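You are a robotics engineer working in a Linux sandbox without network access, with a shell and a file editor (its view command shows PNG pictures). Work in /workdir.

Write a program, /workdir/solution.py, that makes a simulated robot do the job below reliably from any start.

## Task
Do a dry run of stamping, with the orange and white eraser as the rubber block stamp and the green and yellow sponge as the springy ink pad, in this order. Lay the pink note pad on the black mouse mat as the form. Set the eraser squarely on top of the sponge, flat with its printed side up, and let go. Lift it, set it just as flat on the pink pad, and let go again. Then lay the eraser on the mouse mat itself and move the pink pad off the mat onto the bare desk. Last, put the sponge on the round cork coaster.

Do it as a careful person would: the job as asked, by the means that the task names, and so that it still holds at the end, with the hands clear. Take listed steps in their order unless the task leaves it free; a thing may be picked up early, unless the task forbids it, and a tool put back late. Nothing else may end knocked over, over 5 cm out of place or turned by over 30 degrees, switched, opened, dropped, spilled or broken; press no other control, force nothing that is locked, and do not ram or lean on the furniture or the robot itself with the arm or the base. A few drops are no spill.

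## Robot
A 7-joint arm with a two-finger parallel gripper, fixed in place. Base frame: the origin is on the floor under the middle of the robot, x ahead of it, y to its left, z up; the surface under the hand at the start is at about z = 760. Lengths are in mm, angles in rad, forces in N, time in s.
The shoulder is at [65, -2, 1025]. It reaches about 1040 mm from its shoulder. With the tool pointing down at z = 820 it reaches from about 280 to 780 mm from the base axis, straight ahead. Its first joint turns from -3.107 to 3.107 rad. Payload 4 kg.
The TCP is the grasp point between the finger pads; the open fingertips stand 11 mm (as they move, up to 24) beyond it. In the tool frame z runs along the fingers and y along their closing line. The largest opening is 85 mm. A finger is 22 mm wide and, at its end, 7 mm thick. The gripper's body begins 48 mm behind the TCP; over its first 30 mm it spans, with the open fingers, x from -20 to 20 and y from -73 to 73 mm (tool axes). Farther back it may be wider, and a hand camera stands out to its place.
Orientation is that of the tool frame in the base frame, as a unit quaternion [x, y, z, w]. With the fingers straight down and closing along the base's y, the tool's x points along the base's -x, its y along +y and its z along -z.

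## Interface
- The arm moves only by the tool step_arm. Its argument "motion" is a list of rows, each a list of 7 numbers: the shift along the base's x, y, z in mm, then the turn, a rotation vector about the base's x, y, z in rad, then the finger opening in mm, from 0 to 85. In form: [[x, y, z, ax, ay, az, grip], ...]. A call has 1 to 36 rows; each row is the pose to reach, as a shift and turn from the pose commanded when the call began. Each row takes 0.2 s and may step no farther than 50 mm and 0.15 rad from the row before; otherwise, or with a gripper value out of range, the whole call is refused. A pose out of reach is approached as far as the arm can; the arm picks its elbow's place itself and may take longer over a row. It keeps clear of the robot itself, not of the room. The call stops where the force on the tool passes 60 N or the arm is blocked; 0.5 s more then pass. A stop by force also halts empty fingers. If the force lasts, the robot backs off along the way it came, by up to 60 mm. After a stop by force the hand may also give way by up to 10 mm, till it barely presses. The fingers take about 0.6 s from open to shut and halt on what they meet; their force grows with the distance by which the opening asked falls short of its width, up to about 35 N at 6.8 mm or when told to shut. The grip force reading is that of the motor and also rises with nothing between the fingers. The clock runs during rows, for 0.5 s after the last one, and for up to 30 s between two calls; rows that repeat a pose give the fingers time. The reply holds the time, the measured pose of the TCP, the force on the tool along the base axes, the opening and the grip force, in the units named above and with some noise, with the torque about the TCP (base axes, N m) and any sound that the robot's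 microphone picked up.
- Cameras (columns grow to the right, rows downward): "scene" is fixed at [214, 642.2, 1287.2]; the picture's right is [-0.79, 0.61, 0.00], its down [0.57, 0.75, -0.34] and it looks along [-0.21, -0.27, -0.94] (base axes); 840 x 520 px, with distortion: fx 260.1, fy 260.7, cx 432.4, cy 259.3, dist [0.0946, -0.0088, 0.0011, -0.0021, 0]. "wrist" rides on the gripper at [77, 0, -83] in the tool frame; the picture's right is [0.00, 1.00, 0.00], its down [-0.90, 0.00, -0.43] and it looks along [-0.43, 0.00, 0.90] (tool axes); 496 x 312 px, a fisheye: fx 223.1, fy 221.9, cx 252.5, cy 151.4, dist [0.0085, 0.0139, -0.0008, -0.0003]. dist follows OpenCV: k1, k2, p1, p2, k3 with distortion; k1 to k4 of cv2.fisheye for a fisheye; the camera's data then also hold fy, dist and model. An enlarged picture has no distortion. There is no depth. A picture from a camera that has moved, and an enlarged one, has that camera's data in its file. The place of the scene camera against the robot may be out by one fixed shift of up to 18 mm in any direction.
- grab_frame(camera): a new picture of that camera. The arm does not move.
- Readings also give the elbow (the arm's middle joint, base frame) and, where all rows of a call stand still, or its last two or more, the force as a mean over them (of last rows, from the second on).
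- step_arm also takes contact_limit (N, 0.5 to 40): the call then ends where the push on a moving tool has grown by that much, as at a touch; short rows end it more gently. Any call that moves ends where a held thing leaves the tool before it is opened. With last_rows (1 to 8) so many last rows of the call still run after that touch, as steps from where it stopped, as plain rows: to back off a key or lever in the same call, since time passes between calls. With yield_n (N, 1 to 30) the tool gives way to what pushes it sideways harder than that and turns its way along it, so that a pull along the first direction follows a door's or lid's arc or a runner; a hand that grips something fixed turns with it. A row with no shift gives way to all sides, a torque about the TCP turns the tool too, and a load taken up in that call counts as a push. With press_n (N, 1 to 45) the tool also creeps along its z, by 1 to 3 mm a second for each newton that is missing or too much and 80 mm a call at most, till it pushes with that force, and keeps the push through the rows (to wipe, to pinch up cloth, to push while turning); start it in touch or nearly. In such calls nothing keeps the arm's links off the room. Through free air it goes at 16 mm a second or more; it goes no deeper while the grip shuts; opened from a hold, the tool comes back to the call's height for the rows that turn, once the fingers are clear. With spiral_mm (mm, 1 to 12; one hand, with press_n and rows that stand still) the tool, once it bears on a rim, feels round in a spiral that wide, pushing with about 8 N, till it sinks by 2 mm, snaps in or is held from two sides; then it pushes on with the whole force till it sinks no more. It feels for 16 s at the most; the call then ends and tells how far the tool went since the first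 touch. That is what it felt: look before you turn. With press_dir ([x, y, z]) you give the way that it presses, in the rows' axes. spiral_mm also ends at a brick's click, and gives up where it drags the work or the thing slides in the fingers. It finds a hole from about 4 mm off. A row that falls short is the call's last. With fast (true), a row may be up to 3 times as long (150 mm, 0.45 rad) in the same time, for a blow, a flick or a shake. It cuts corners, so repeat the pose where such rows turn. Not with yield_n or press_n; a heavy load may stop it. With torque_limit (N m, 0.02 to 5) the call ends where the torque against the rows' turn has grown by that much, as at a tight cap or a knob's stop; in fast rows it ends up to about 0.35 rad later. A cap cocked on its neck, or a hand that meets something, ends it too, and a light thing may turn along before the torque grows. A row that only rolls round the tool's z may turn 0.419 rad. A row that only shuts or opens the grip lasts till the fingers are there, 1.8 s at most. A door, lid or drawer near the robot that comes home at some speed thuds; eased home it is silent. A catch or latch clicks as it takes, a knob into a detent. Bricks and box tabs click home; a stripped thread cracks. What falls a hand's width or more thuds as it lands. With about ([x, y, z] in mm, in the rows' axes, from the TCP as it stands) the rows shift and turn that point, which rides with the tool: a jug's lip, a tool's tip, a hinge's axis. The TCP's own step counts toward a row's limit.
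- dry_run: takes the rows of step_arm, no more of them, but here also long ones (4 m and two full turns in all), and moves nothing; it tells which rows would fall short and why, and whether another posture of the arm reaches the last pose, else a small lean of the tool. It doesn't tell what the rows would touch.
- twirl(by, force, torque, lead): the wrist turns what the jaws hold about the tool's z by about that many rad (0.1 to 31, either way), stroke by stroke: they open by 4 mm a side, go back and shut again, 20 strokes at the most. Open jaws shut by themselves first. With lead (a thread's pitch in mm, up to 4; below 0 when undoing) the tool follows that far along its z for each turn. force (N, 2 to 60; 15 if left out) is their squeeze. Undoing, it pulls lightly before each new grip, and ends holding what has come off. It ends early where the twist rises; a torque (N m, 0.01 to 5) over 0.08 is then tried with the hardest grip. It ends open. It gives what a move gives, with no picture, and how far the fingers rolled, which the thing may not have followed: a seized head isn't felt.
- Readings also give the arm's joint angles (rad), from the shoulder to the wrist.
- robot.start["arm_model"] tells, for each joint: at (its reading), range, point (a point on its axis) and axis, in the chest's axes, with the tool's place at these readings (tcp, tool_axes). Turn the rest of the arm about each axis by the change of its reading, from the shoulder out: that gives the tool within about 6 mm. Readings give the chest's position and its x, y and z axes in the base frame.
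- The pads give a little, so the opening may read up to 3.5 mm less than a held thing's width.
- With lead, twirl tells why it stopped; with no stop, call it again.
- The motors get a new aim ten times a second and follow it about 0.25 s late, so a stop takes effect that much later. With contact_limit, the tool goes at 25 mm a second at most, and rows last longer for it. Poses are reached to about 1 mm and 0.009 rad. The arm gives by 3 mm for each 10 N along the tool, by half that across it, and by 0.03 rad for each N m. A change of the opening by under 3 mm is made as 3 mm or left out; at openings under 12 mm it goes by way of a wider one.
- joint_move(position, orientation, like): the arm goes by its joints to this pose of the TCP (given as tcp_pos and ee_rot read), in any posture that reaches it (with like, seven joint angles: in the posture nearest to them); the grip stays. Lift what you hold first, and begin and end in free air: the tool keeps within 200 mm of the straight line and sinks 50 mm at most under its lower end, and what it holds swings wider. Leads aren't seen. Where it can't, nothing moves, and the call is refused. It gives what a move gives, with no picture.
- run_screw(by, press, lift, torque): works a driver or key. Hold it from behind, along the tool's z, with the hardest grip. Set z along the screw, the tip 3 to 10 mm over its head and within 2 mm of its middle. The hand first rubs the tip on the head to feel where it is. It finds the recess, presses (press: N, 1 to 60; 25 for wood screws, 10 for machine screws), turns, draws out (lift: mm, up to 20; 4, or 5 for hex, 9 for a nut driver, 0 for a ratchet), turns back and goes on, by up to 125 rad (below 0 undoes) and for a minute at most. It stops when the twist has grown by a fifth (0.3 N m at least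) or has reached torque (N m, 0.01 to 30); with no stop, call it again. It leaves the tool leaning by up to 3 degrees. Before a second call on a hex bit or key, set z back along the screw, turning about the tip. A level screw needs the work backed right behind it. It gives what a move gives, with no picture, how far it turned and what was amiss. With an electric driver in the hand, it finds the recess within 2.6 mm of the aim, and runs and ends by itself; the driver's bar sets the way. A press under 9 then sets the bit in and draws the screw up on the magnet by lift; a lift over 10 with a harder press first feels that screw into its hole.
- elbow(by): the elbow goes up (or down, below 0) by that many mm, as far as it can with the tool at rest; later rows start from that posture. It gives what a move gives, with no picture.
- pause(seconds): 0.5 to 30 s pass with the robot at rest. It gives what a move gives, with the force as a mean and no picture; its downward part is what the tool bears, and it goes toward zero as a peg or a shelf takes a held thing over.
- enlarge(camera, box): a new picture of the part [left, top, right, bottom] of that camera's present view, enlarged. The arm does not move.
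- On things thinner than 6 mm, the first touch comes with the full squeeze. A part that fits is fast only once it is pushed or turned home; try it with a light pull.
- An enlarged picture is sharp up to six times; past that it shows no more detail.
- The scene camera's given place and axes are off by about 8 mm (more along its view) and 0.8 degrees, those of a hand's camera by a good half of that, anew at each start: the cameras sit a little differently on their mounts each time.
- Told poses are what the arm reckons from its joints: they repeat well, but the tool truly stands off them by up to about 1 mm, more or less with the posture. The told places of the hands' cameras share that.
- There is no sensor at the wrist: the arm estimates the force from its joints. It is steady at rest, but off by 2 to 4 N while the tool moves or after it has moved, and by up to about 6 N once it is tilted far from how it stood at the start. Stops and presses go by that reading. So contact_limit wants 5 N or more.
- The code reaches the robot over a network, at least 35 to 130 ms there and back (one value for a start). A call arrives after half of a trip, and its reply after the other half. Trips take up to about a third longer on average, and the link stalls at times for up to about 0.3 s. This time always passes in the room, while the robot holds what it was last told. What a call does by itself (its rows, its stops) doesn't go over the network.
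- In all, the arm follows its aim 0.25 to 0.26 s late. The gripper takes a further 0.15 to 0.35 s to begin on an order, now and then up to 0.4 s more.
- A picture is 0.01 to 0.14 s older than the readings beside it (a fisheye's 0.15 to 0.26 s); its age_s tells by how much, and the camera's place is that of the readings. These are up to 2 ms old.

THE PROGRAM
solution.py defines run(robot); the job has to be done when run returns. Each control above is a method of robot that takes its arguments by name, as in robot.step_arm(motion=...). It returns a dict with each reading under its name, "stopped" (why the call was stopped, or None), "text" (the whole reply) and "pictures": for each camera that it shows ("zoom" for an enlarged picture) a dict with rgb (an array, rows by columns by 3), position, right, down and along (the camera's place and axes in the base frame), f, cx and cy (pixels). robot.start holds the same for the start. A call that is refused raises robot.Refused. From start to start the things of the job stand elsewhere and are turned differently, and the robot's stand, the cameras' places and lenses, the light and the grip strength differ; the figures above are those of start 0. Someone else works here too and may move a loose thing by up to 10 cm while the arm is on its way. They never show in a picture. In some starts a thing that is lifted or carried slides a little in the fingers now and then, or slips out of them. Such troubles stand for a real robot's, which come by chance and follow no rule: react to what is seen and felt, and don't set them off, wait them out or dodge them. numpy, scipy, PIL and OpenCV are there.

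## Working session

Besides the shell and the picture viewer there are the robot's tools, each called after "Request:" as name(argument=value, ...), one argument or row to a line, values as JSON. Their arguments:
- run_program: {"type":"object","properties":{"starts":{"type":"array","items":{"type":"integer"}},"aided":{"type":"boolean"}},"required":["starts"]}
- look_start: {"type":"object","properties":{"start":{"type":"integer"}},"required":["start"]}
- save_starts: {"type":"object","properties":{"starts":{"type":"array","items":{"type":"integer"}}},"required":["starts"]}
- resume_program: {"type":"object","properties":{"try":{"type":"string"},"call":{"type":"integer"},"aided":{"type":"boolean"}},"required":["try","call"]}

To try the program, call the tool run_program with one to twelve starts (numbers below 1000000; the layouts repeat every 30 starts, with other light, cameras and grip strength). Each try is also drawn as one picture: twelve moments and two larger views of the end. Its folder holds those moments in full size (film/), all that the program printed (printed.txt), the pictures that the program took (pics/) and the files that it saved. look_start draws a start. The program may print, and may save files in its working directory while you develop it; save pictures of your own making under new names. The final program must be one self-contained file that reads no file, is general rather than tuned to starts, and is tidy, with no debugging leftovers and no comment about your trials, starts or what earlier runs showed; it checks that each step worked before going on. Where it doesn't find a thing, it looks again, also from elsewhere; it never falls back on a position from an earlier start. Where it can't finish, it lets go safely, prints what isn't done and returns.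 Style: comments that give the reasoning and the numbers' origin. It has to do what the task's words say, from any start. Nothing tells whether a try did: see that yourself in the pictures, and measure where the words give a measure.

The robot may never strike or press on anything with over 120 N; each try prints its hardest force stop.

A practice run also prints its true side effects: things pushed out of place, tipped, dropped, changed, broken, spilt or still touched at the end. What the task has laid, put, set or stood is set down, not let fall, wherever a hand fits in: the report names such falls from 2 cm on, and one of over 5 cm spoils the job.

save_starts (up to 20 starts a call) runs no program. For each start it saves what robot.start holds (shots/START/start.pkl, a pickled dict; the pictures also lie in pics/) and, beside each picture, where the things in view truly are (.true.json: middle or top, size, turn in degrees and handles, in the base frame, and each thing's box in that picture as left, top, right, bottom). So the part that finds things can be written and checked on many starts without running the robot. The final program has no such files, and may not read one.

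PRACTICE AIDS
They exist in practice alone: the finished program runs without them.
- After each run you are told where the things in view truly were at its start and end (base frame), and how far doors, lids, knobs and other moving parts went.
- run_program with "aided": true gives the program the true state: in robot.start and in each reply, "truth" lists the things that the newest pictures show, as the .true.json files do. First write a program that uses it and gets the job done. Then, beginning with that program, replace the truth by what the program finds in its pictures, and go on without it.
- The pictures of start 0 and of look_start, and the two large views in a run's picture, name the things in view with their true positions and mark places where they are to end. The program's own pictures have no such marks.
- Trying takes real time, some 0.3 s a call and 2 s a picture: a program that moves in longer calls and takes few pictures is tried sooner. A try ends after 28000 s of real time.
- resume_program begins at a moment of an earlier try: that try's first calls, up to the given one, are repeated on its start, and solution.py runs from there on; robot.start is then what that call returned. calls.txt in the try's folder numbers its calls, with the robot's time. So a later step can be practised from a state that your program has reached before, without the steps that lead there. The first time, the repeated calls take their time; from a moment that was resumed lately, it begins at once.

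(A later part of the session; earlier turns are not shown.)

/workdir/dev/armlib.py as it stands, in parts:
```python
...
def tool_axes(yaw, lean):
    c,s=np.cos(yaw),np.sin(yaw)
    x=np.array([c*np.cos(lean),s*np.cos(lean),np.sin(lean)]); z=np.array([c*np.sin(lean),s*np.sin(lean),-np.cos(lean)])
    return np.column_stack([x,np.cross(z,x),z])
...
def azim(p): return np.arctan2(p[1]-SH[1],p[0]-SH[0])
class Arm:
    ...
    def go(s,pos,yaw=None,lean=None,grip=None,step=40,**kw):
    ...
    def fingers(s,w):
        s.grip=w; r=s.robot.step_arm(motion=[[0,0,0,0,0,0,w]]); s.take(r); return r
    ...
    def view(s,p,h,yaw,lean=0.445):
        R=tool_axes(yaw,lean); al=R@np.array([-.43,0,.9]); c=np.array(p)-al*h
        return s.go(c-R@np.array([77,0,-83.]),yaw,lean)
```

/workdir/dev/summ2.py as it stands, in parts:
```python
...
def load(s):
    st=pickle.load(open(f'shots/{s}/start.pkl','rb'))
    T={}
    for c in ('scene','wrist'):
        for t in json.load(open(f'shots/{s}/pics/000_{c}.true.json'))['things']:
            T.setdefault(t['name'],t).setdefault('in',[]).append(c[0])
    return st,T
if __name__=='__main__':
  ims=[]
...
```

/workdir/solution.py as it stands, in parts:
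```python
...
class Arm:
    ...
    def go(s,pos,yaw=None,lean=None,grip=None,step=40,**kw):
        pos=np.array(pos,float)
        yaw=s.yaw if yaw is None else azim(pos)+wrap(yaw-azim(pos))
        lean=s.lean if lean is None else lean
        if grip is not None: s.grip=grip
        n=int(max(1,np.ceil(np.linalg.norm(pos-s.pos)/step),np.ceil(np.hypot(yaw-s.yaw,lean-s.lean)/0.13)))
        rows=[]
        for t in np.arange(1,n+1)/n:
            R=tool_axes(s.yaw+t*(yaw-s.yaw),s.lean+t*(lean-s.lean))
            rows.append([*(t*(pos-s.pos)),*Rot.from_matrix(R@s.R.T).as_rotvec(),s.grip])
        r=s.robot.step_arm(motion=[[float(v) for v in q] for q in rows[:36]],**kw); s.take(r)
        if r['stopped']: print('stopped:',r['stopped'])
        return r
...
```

```bash
cd /workdir
cat > dev/mont.py <<'E'
import pickle,sys,cv2,numpy as np
def mont(ims,names,cols,out,size=None):
    H=max(i.shape[0] for i in ims); W=max(i.shape[1] for i in ims)
    t=[]
    for im,n in zip(ims,names):
        c=np.zeros((H,W,3),np.uint8); c[:im.shape[0],:im.shape[1]]=im; cv2.putText(c,str(n),(5,20),0,.6,(255,255,0),2); t.append(c)
    while len(t)%cols: t.append(t[0]*0)
    m=np.vstack([np.hstack(t[i:i+cols]) for i in range(0,len(t),cols)])
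    if size: m=cv2.resize(m,None,fx=size,fy=size,interpolation=cv2.INTER_AREA)
    cv2.imwrite(out,m[...,::-1])
if __name__=='__main__':
    L=pickle.load(open(sys.argv[1]+'/log.pkl','rb')); idx=eval(sys.argv[2]); 
    mont([L[i]['pic']['rgb'] for i in idx],[f"{i} {L[i]['name']}" for i in idx],int(sys.argv[3]),'dev/v.png')
E
python3 dev/mont.py runs/004_start10 "[0,1,2,3,4,6,7,8,9]" 3
```

```text
(no output)
```

View /workdir/dev/v.png

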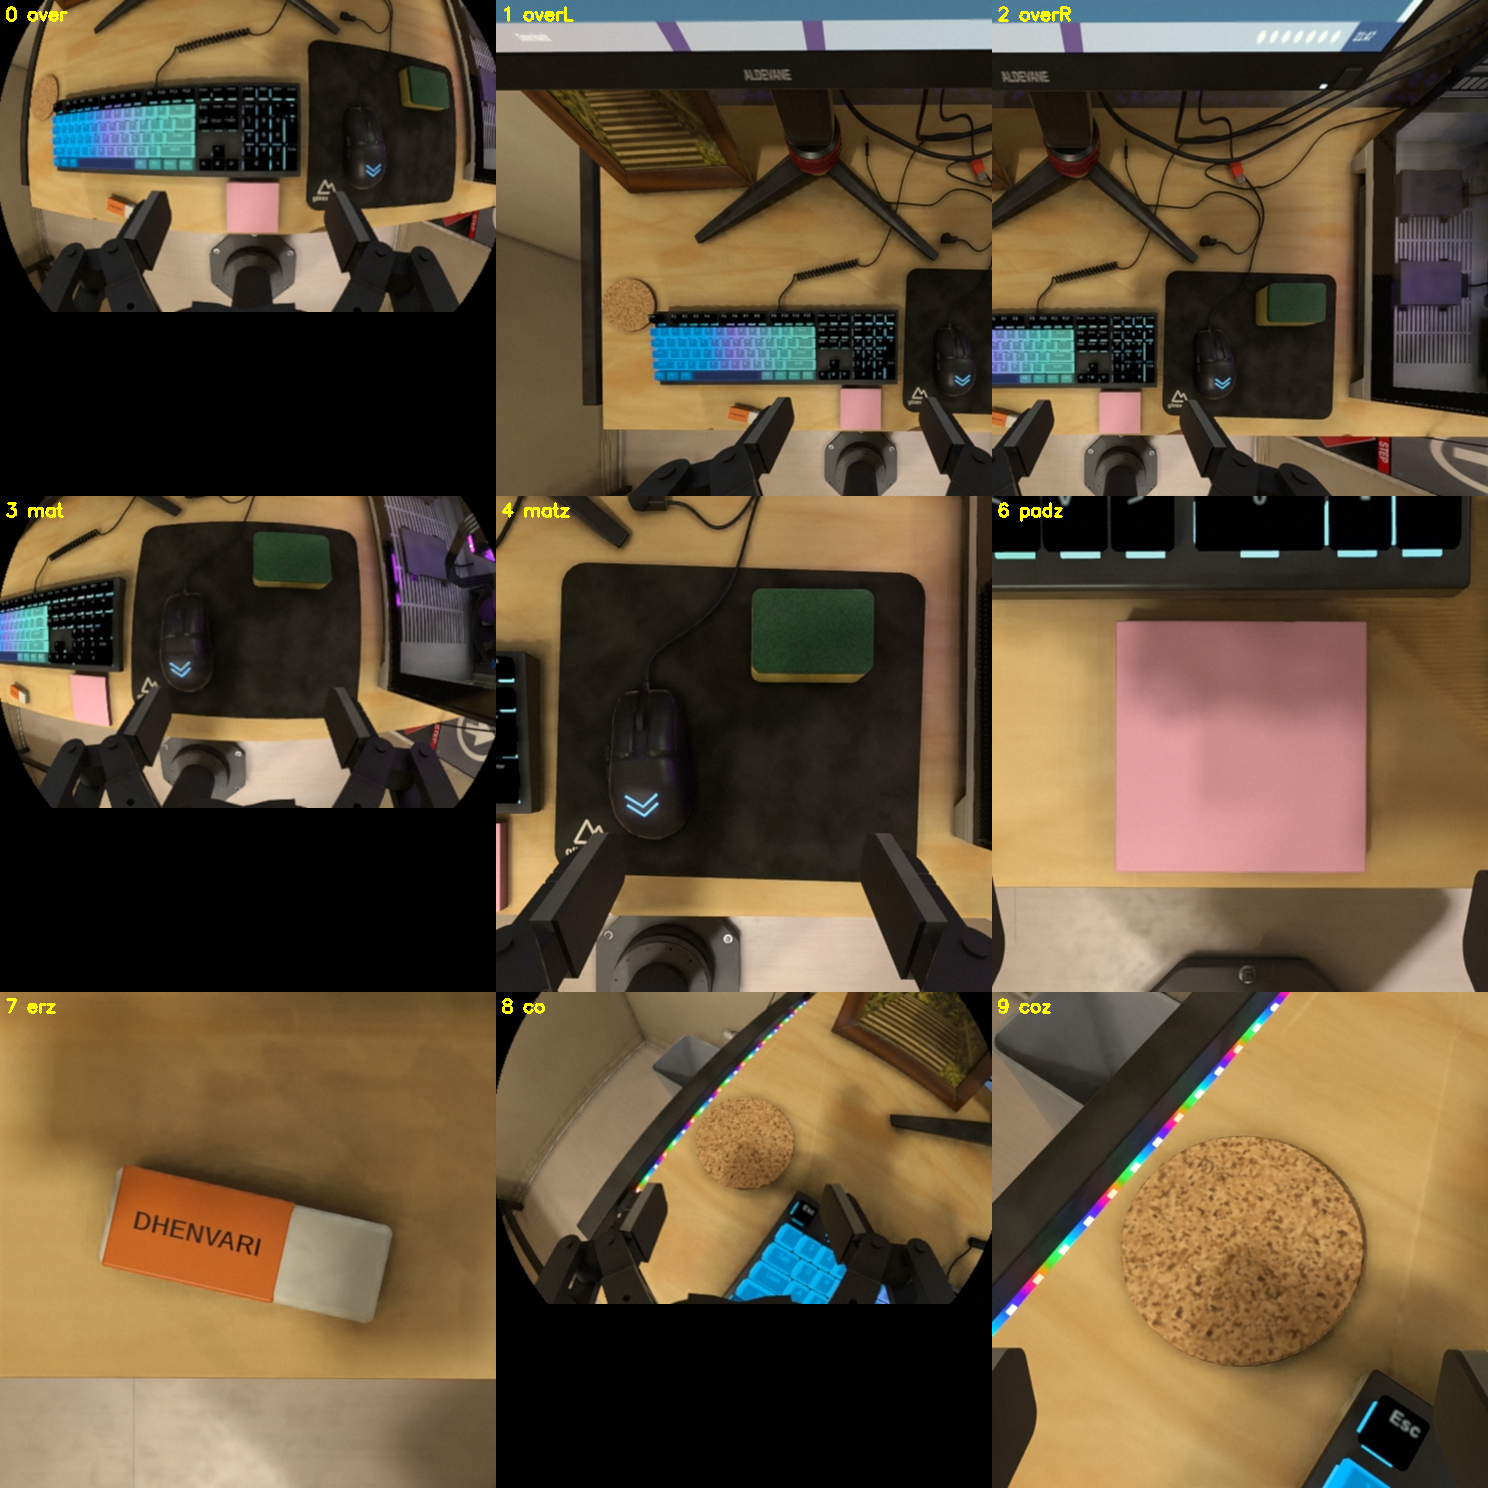

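```bash
cd /workdir; python3 - <<'E'
import pickle,cv2,numpy as np,sys
sys.path.insert(0,'dev'); from mont import mont
L=pickle.load(open('runs/004_start10/log.pkl','rb'))
print([(i,l['name']) for i,l in enumerate(L)])
ims=[cv2.resize(L[i]['pic']['rgb'][130:450,200:520],None,fx=1.55,fy=1.55,interpolation=cv2.INTER_CUBIC) for i in (10,12,14)]+[L[i]['pic']['rgb'] for i in (11,13,15)]
mont(ims,range(6),3,'dev/v.png')
print(L[10]['pic']['position'],L[10]['pic']['along'])
E
```

```text
[(0, 'over'), (1, 'overL'), (2, 'overR'), (3, 'mat'), (4, 'matz'), (5, 'pad'), (6, 'padz'), (7, 'erz'), (8, 'co'), (9, 'coz'), (10, 'side'), (11, 'fing'), (12, 'side'), (13, 'fing'), (14, 'side'), (15, 'fing')]
[ 412.4 -478.6 1460.1] [ 0.4377  0.7544 -0.4891]
```

View /workdir/dev/v.png

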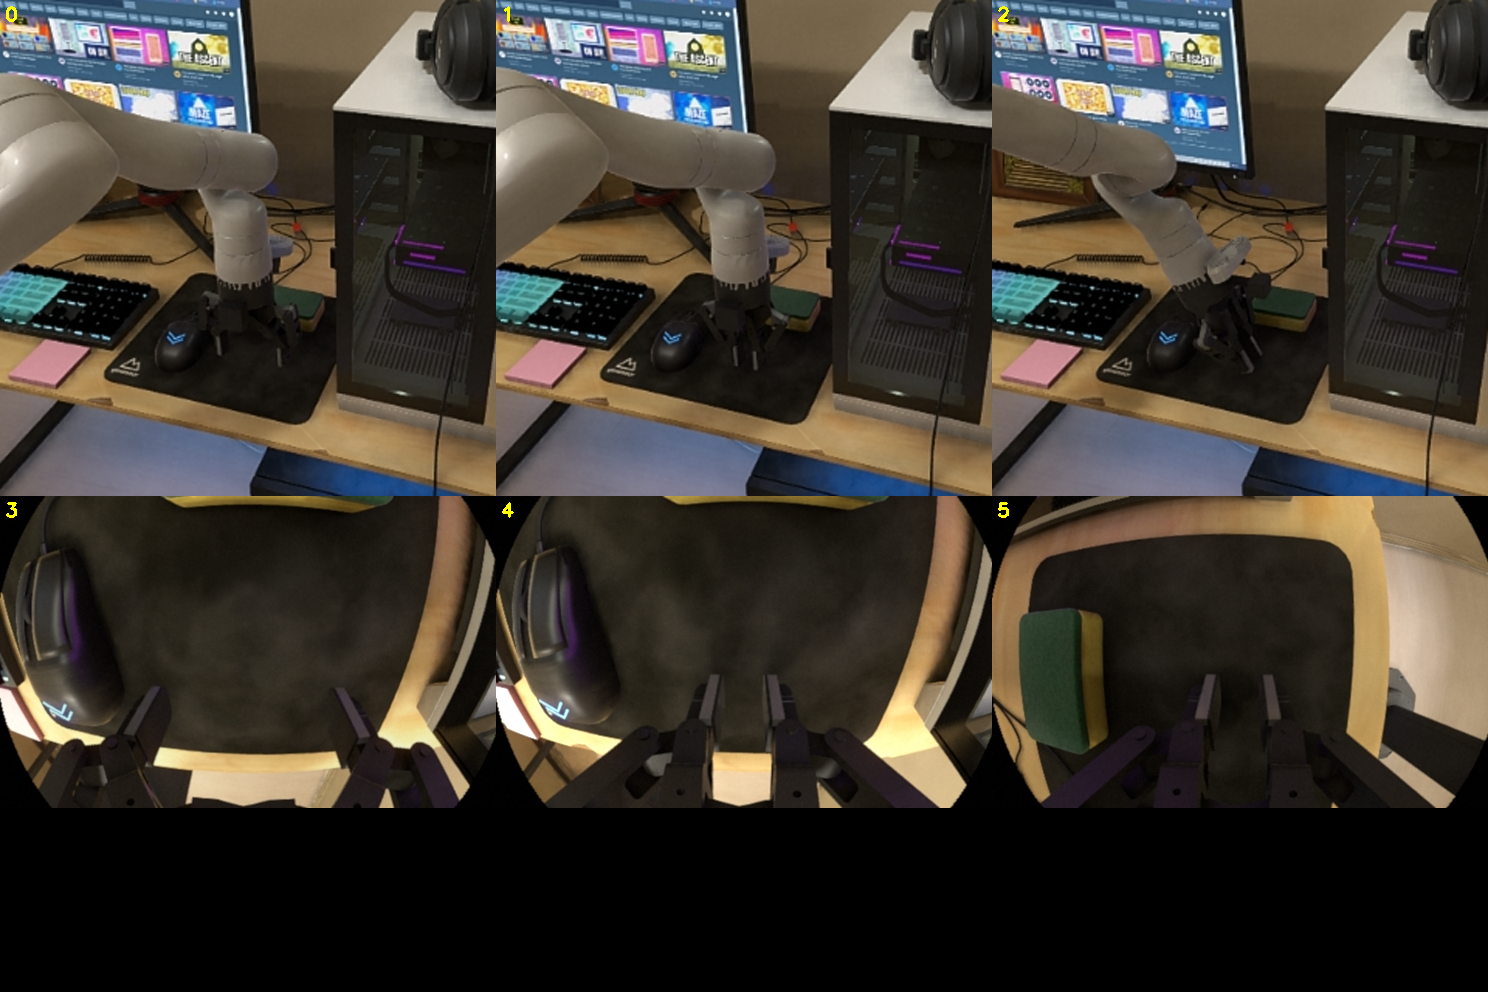

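```bash
cd /workdir
cp dev/armlib.py solution.py; cat >> solution.py <<'E'
def tip(w): return 24-57.15*(1-np.sqrt(1-((w/2-5.5)/57.15)**2))
def low(w,l): return tip(w)*np.cos(l)+11*np.sin(l)
def run(robot):
    A=Arm(robot)
    try: job(robot,A)
    finally: pickle.dump(A.log,open('log.pkl','wb'))
def job(robot,A):
    T={t['name']:t for t in robot.start['truth']}
    d=T['plywood desk']; a=np.radians(d['yaw']); U=np.array([np.cos(a),np.sin(a),0]); V=np.array([-np.sin(a),np.cos(a),0]); O=np.array(d['top'])
    D=lambda u,v,z=0: O+u*U+v*V+[0,0,z]
    Z=np.array([0,0,1.])
    uv=lambda p: np.round([(p-O)@U,(p-O)@V,p[2]],0)
    P=lambda n: np.array(T[n]['centre'])
    def Y(n):
        if n!='sponge': return np.radians(T[n]['yaw'])
        c=np.array(T[n]['corners']); e=c[0]-c[1]; return np.arctan2(e[1],e[0])
    N=['sticky notes','eraser','sponge','coaster','computer mouse','mouse mat']
    def pic(name,box=None,cam='wrist',held=None):
        r=A.pic(name,box,cam)
        for t in r['truth']:
            n=t['name']
            if n in N and n in T and n!=held and np.linalg.norm(P(n)-t['centre'])>4: print('  moved',n,uv(P(n)),'->',uv(np.array(t['centre'])),t.get('yaw'),t.get('tilt'),'seen at',name)
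            T[n]=t
            if n==held: print('  ',name,'in hand',np.round(A.R.T@(P(n)-A.pos),1),'yaw',t.get('yaw'),'tilt',t.get('tilt'),'w',A.r['grip_width'],A.r['grip_force'])
    A.go(D(-100,-300,240))
    A.view(D(-100,-170),330,a+np.pi/2); pic('over'); pic('overL',[20,30,240,250]); pic('overR',[260,30,480,250])
    A.view(D(150,-170),290,a+np.pi/2); pic('matz',[120,10,380,270])
    for k,(h,y,l) in enumerate([(280,0,.445),(200,np.pi,.445),(200,np.pi/2,.445),(200,np.pi/2,0)]):
        A.view(P('sticky notes'),h,a+y,l); pic('cal%d'%k,[172,71,332,231])
    def hover(n,yawf,lean,w,h):
        for i in range(3):
            p=P(n); A.go(p+Z*h,yawf(),lean,grip=w); pic('hover '+n,[150,60,355,265])
            if np.linalg.norm(P(n)-p)<4: break
    def pick(n,yawf,lean,wo,wc,H,squeeze,margin=1.5):
        hover(n,yawf,lean,wo,110)
        p=P(n); foot=p[2]-H/2 if n!='sponge' else 763
        g=p.copy(); g[2]=foot+margin+low(wc,lean)
        # the finger ends straddle the middle
        g[:2]-=(tool_axes(yawf(),lean)[:2,2])*(tip(wc)-6)
        A.go(g+Z*22,yawf(),lean); A.go(g,step=4,contact_limit=7)
        r=A.fingers(squeeze); print('grip',n,r['grip_width'],r['grip_force'],r['ft_force'])
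        A.go(g+Z*25,step=12); pic('held '+n,[130,90,375,312],held=n)
        return g-np.array([p[0],p[1],foot])
    def place(n,off,yaw0,target,yaw,via,z,wo):
        off=Rot.from_euler('z',yaw-yaw0).apply(off)
        A.go([*A.pos[:2],z+off[2]],step=20)
        for p,y in via: A.go([*(p+off)[:2],z+off[2]],y,step=25)
        for i in range(3):
            t=target(); A.go([*(t+off)[:2],max(z,t[2]+30)+off[2]],yaw,step=25); pic('over '+n,[100,10,405,312],held=n)
            if np.linalg.norm(target()-t)<4: break
        if A.r['grip_width']<A.grip+1.0 and n!='sponge':
            print('LOST',n); pic('lost'); pic('losts',cam='scene'); return False
        A.go(t+off+Z*8,step=15); r=A.go(t+off-Z*2,step=2,contact_limit=6); print('set',n,'dz',round(A.pos[2]-(t+off)[2],1),r['ft_force'])
        A.fingers(wo); A.go(A.pos+Z*90,step=25); pic('after '+n,[150,60,355,265]); print('  lies',uv(P(n)),T[n].get('yaw'),T[n].get('tilt'),'err',np.round(P(n)[:2]-t[:2],1))
        return True
    def near(y,ref,k): return ref+(y-ref+np.pi/k)%(2*np.pi/k)-np.pi/k
    pad='sticky notes'; py=lambda: near(Y(pad),a+np.pi/2,4)
    off=pick(pad,py,0,85,76,10,69)
    if not place(pad,off,A.yaw,lambda:D(185,-215,3),a+np.pi/2,[(D(150,-255),None)],816,85): return
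    A.go(D(100,-255,130))
    er='eraser'; ey=lambda ref: (lambda: near(Y(er),ref,2))
    off=pick(er,ey(a+np.pi/2-0.3),.445,40,22,12,15)
    top=lambda n: np.array([*P(n)[:2],T[n]['top_z'] if n=='sponge' else T[n]['foot_top_z'][1]])
    if not place(er,off,A.yaw,lambda:top('sponge'),near(Y('sponge'),a,2),[(D(-50,-255),a+1),(D(170,-255),a)],816,44): return
    off=pick(er,ey(a),.445,40,22,12,15)
    if not place(er,off,A.yaw,lambda:top(pad),near(Y(pad),a,4),[],816,44): return
    off=pick(er,ey(a),.445,40,22,12,15)
    if not place(er,off,A.yaw,lambda:D(200,-138,3),a,[],795,40): return
    off=pick(pad,py,0,85,76,10,69)
    if not place(pad,off,A.yaw,lambda:D(-110,-256),a+np.pi/2,[(D(150,-255),None)],816,85): return
    A.go(D(-300,-200,150))
    c=P('coaster'); A.view(c,230,azim(c),0.8); pic('coz',[160,60,340,240])
    A.go(D(-300,-200,150),a+np.pi/2); A.go(D(100,-170,150),a+1)
    off=pick('sponge',lambda:near(Y('sponge'),a,2),.61,82,60,32,44,margin=5)
    c=P('coaster')
    place('sponge',off,A.yaw,lambda:top('coaster'),azim(c),[(D(100,-70),a+1.2),(D(-300,-70),a+1.8)],816,82)
    A.go(A.pos+Z*30-100*np.array([np.cos(A.yaw),np.sin(A.yaw),0])); pic('end')
E
```

```text
(no output)
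```

Request:
run_program(
  starts=[2],
  aided=true,
)

```text
start 2: the program ran to its end; ended at 158 s after 119 calls; force stops 0; side effects: none; picture: runs/005_start2/film.png
truly, at the start (base frame, mm): sticky notes middle [385.0, 386.0, 765.0], turned -45.0 degrees; mouse mat middle [646.0, 304.0, 761.0], turned -46.0 degrees; eraser middle [209.0, 521.0, 766.0], turned -55.0 degrees; sponge middle [735.0, 311.0, 779.0]; plywood desk top [636.0, 495.0, 760.0], turned -45.0 degrees; coaster middle [169.0, 810.0, 763.0], turned -151.0 degrees; computer mouse middle [568.0, 329.0, 783.0], turned -45.0 degrees; right mouse button middle [600.0, 345.0, 789.0], slid to -0.0 (shut 0.0, open 1.0); left mouse button middle [577.0, 364.0, 789.0], slid to -0.0 (shut 0.0, open 1.0); number pad enter key middle [475.0, 401.0, 786.0], slid to -0.0 (shut 0.0, open 4.0); number pad dot key middle [455.0, 408.0, 785.0], slid to -0.0 (shut 0.0, open 4.0); number pad three key middle [468.0, 421.0, 786.0], slid to -0.0 (shut 0.0, open 4.0); number pad zero key middle [435.0, 428.0, 785.0], slid to -0.0 (shut 0.0, open 4.0); number pad plus key middle [502.0, 428.0, 788.0], slid to -0.0 (shut 0.0, open 4.0); number pad two key middle [455.0, 435.0, 786.0], slid to -0.0 (shut 0.0, open 4.0); number pad six key middle [482.0, 435.0, 787.0], slid to -0.0 (shut 0.0, open 4.0)
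truly, at the end (base frame, mm): sticky notes middle [377.0, 392.0, 765.0], turned -45.0 degrees; mouse mat middle [646.0, 304.0, 761.0], turned -46.0 degrees; eraser middle [679.0, 257.0, 769.0], turned -45.0 degrees; sponge middle [170.0, 811.0, 782.0]; plywood desk top [636.0, 495.0, 760.0], turned -45.0 degrees; coaster middle [169.0, 810.0, 763.0], turned -151.0 degrees; ctrl key middle [178.0, 679.0, 785.0], slid to -0.0 (shut 0.0, open 4.0); shift key middle [198.0, 686.0, 786.0], slid to -0.0 (shut 0.0, open 4.0); caps key middle [208.0, 703.0, 787.0], slid to -0.0 (shut 0.0, open 4.0); sys key middle [195.0, 663.0, 785.0], slid to -0.0 (shut 0.0, open 4.0); tab key middle [220.0, 718.0, 788.0], slid to -0.0 (shut 0.0, open 4.0); a key middle [227.0, 685.0, 787.0], slid to -0.0 (shut 0.0, open 4.0); z key middle [220.0, 665.0, 786.0], slid to -0.0 (shut 0.0, open 4.0); tick key middle [230.0, 735.0, 790.0], slid to -0.0 (shut 0.0, open 4.0); q key middle [237.0, 702.0, 788.0], slid to -0.0 (shut 0.0, open 4.0); alt key middle [212.0, 646.0, 785.0], slid to -0.0 (shut 0.0, open 4.0)
truly, parts that move: right mouse button slides from 0 (shut) to 1 (open) mm: -0 at the start, -0 to -0 on the way, -0 at the end; left mouse button slides from 0 (shut) to 1 (open) mm: -0 at the start, -0 to -0 on the way, -0 at the end; number pad enter key slides from 0 (shut) to 4 (open) mm: -0 at the start, -0 to -0 on the way, -0 at the end; number pad dot key slides from 0 (shut) to 4 (open) mm: -0 at the start, -0 to -0 on the way, -0 at the end; number pad three key slides from 0 (shut) to 4 (open) mm: -0 at the start, -0 to -0 on the way, -0 at the end; number pad zero key slides from 0 (shut) to 4 (open) mm: -0 at the start, -0 to -0 on the way, -0 at the end; number pad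 plus key slides from 0 (shut) to 4 (open) mm: -0 at the start, -0 to -0 on the way, -0 at the end; number pad two key slides from 0 (shut) to 4 (open) mm: -0 at the start, -0 to -0 on the way, -0 at the end
grip sticky notes 76.0 18.8 [0.2, -1.2, -0.9]
   held sticky notes in hand [ 1.3 -0.3 10.9] yaw -45.0 tilt 0 w 76.0 19.2
   over sticky notes in hand [ 1.  -0.4 13.5] yaw -45.0 tilt 1 w 76.0 19.2
stopped: stopped in row 5: the force on the tool changed by as much as was asked; the commanded pose now lies on the row's line, as far along as the tool got
set sticky notes dz 3.2 [-0.5, -2.0, -0.4]
  moved sticky notes [ 185. -214.  818.] -> [ 185. -214.  768.] -45.0 0 seen at after sticky notes
  lies [ 185. -214.  768.] -45.0 0 err [0.2 0.8]
grip eraser 22.1 20.9 [-0.6, 0.2, -0.9]
   held eraser in hand [-2.1  0.4 22.9] yaw -55.0 tilt 1 w 22.1 21.1
   over eraser in hand [-4.4  1.1 26.8] yaw -45.0 tilt 0 w 22.1 21.4
set eraser dz 1.8 [-3.1, -1.6, 4.1]
  moved eraser [200. -62. 825.] -> [200. -64. 801.] -45.0 0 seen at after eraser
  lies [200. -64. 801.] -45.0 0 err [-3. -3.]
grip eraser 22.1 18.7 [0.4, 0.2, -1.0]
   held eraser in hand [-2.4  1.  22.3] yaw -45.0 tilt 0 w 22.1 18.9
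   over eraser in hand [-2.2  0.1 22.4] yaw -46.0 tilt 0 w 22.1 19.3
set eraser dz 0.3 [-0.6, -1.4, 1.7]
  moved eraser [ 185. -214.  823.] -> [ 185. -215.  779.] -46.0 0 seen at after eraser
  lies [ 185. -215.  779.] -46.0 0 err [ 0. -1.]
grip eraser 22.1 19.0 [-0.2, 0.2, -0.5]
   held eraser in hand [-3.6  0.3 22.5] yaw -46.0 tilt 0 w 22.1 19.2
   over eraser in hand [-4.1  0.6 22.8] yaw -45.0 tilt 0 w 22.1 19.1
set eraser dz 0.3 [-1.9, 0.6, 2.5]
  moved eraser [ 199. -139.  800.] -> [ 199. -138.  769.] -45.0 0 seen at after eraser
  lies [ 199. -138.  769.] -45.0 0 err [-0.8  1. ]
grip sticky notes 76.0 18.8 [0.5, -0.9, 0.2]
   held sticky notes in hand [ 0.3  0.1 11. ] yaw -45.0 tilt 0 w 76.0 19.1
   over sticky notes in hand [ 0.2 -0.2 11.5] yaw -45.0 tilt 0 w 76.0 19.2
set sticky notes dz 0.8 [-0.3, -0.7, 3.3]
  moved sticky notes [-110. -256.  819.] -> [-110. -256.  765.] -45.0 0 seen at after sticky notes
  lies [-110. -256.  765.] -45.0 0 err [-0.2  0.2]
grip sponge 46.4 7.6 [-0.6, 1.0, 1.4]
   held sponge in hand [-0.4  0.7 17.1] yaw None tilt None w 46.1 6.9
   over sponge in hand [-0.1  0.2 16.3] yaw None tilt None w 46.1 6.6
set sponge dz 0.7 [-0.1, -0.9, 2.5]
  moved sponge [-554. -106.  830.] -> [-553. -106.  782.] None None seen at after sponge
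  lies [-553. -106.  782.] None None err [1. 1.]
```

```bash
cd /workdir; cp solution.py dev/aided1.py
python3 - <<'E'
import pickle,cv2,numpy as np,sys
sys.path.insert(0,'dev'); from mont import mont
L=pickle.load(open('runs/005_start2/log.pkl','rb'))
idx=[i for i,l in enumerate(L)][7:]
mont([L[i]['pic']['rgb'] for i in idx],[f"{i} {L[i]['name']}" for i in idx],6,'dev/v.png',0.6)
E
```

```text
(no output)
```

View /workdir/dev/v.png

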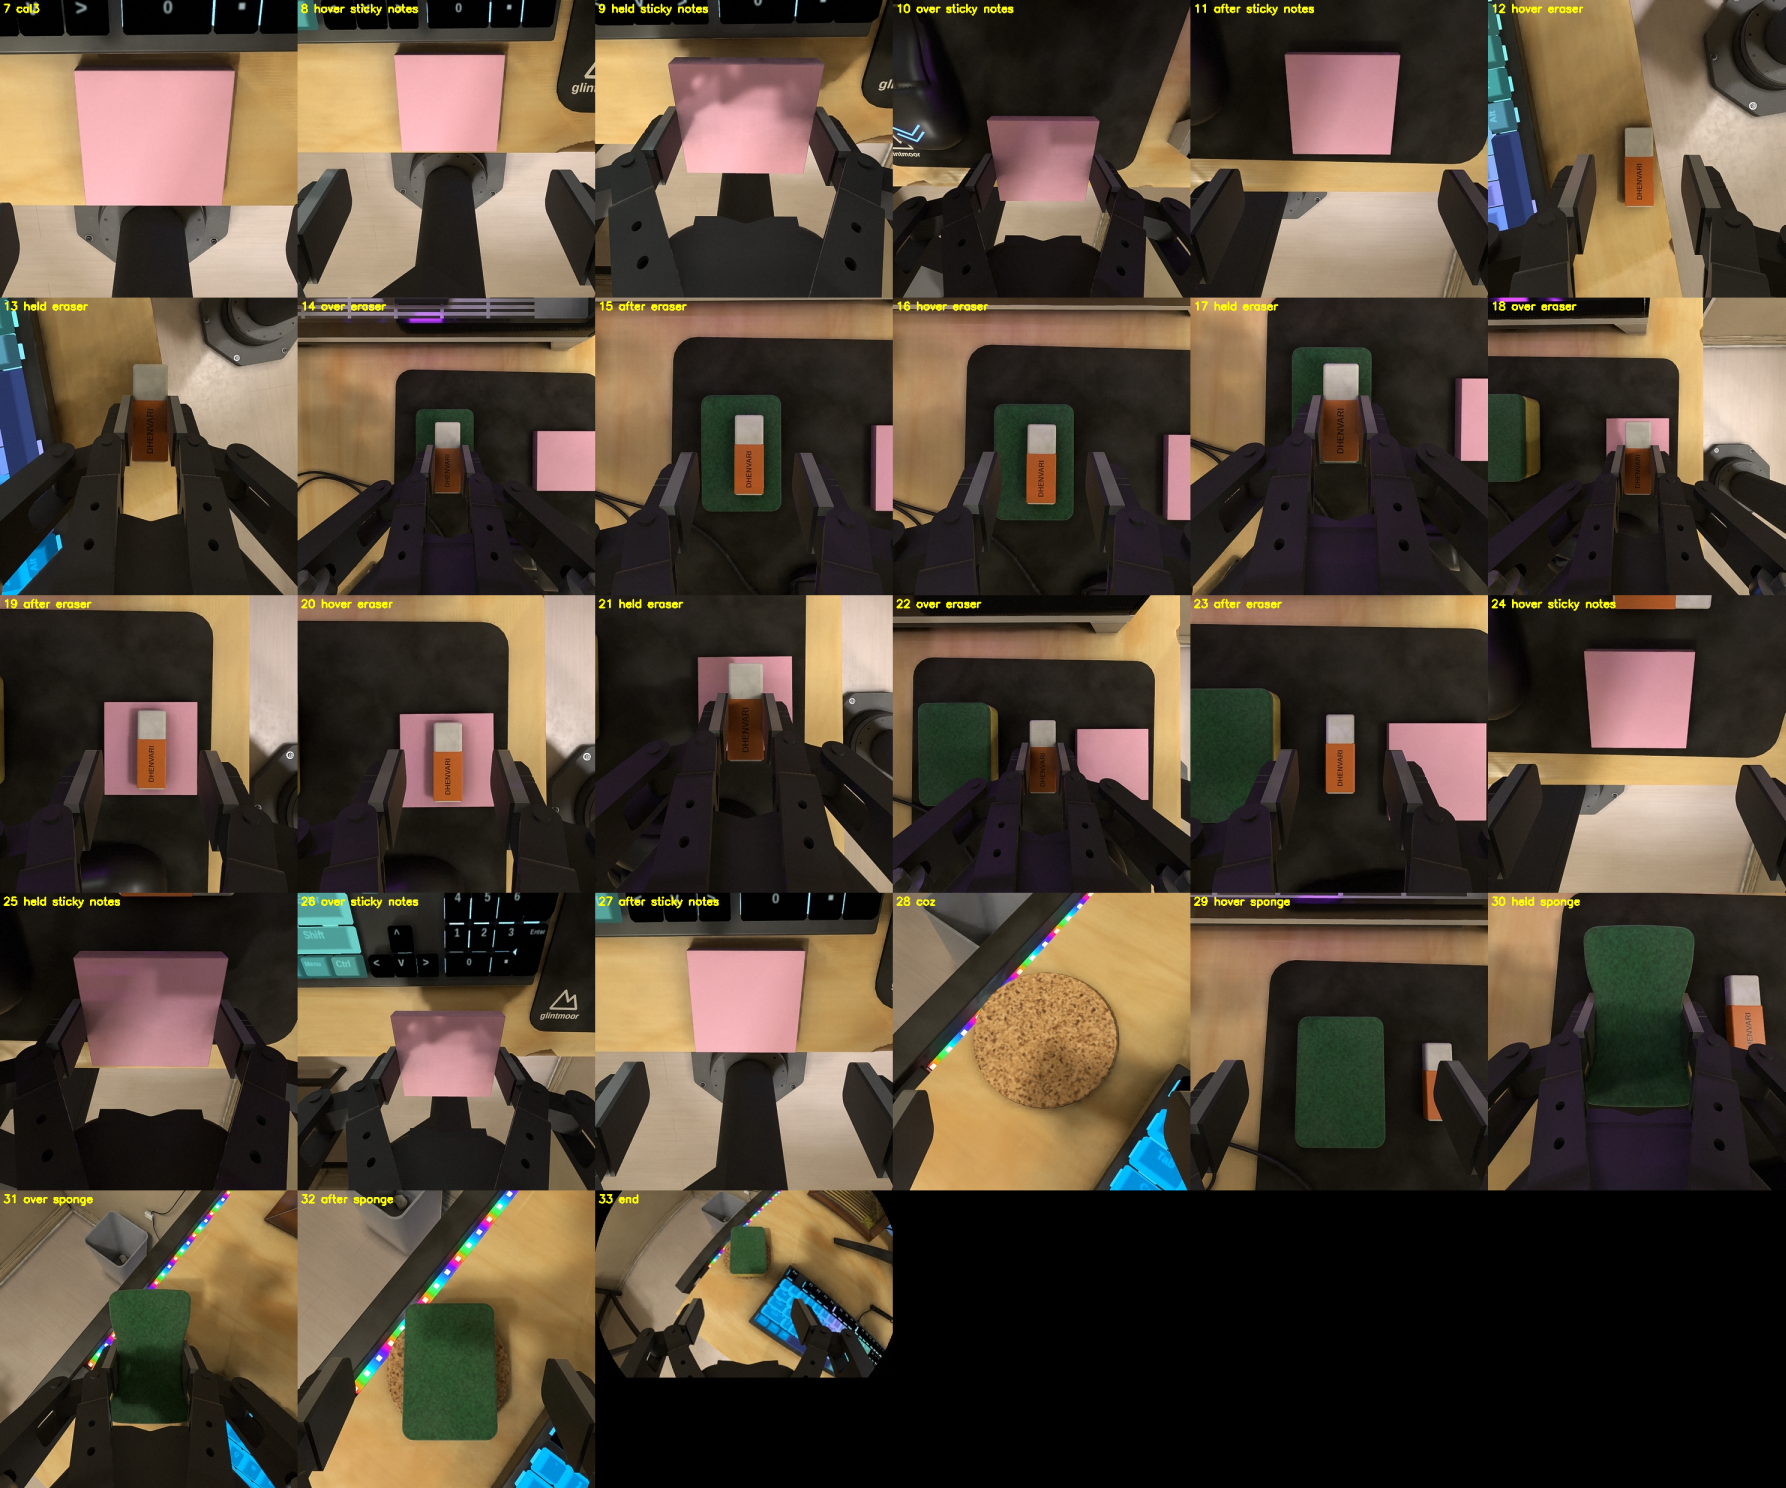

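```bash
cd /workdir; python3 - <<'E'
s=open('dev/aided1.py').read()
s=s.replace("def run(robot):\n    A=Arm(robot)","_f=open('out.txt','w')\nimport builtins\ndef print(*a): builtins.print(*a,file=_f,flush=True)\ndef run(robot):\n    A=Arm(robot)")
s=s.replace("""        for i in range(3):
            t=target(); A.go(""","""        t=target(); b=np.array([np.cos(yaw),np.sin(yaw),0])*(75 if n!='sponge' else 110)
        A.go([*(t+off-b)[:2],max(z,t[2]+30)+off[2]+10],yaw,step=25); pic('short '+n,[120,0,385,265],held=n)
        for i in range(3):
            t=target(); A.go(""")
s=s.replace("if r['stopped']: print('stopped:',r['stopped'])","if r['stopped'] and 'as was asked' not in r['stopped']: print('stopped:',r['stopped'],r['text'][-200:])")
open('solution.py','w').write(s); open('dev/aided1.py','w').write(s)
E
```

```text
(no output)
```

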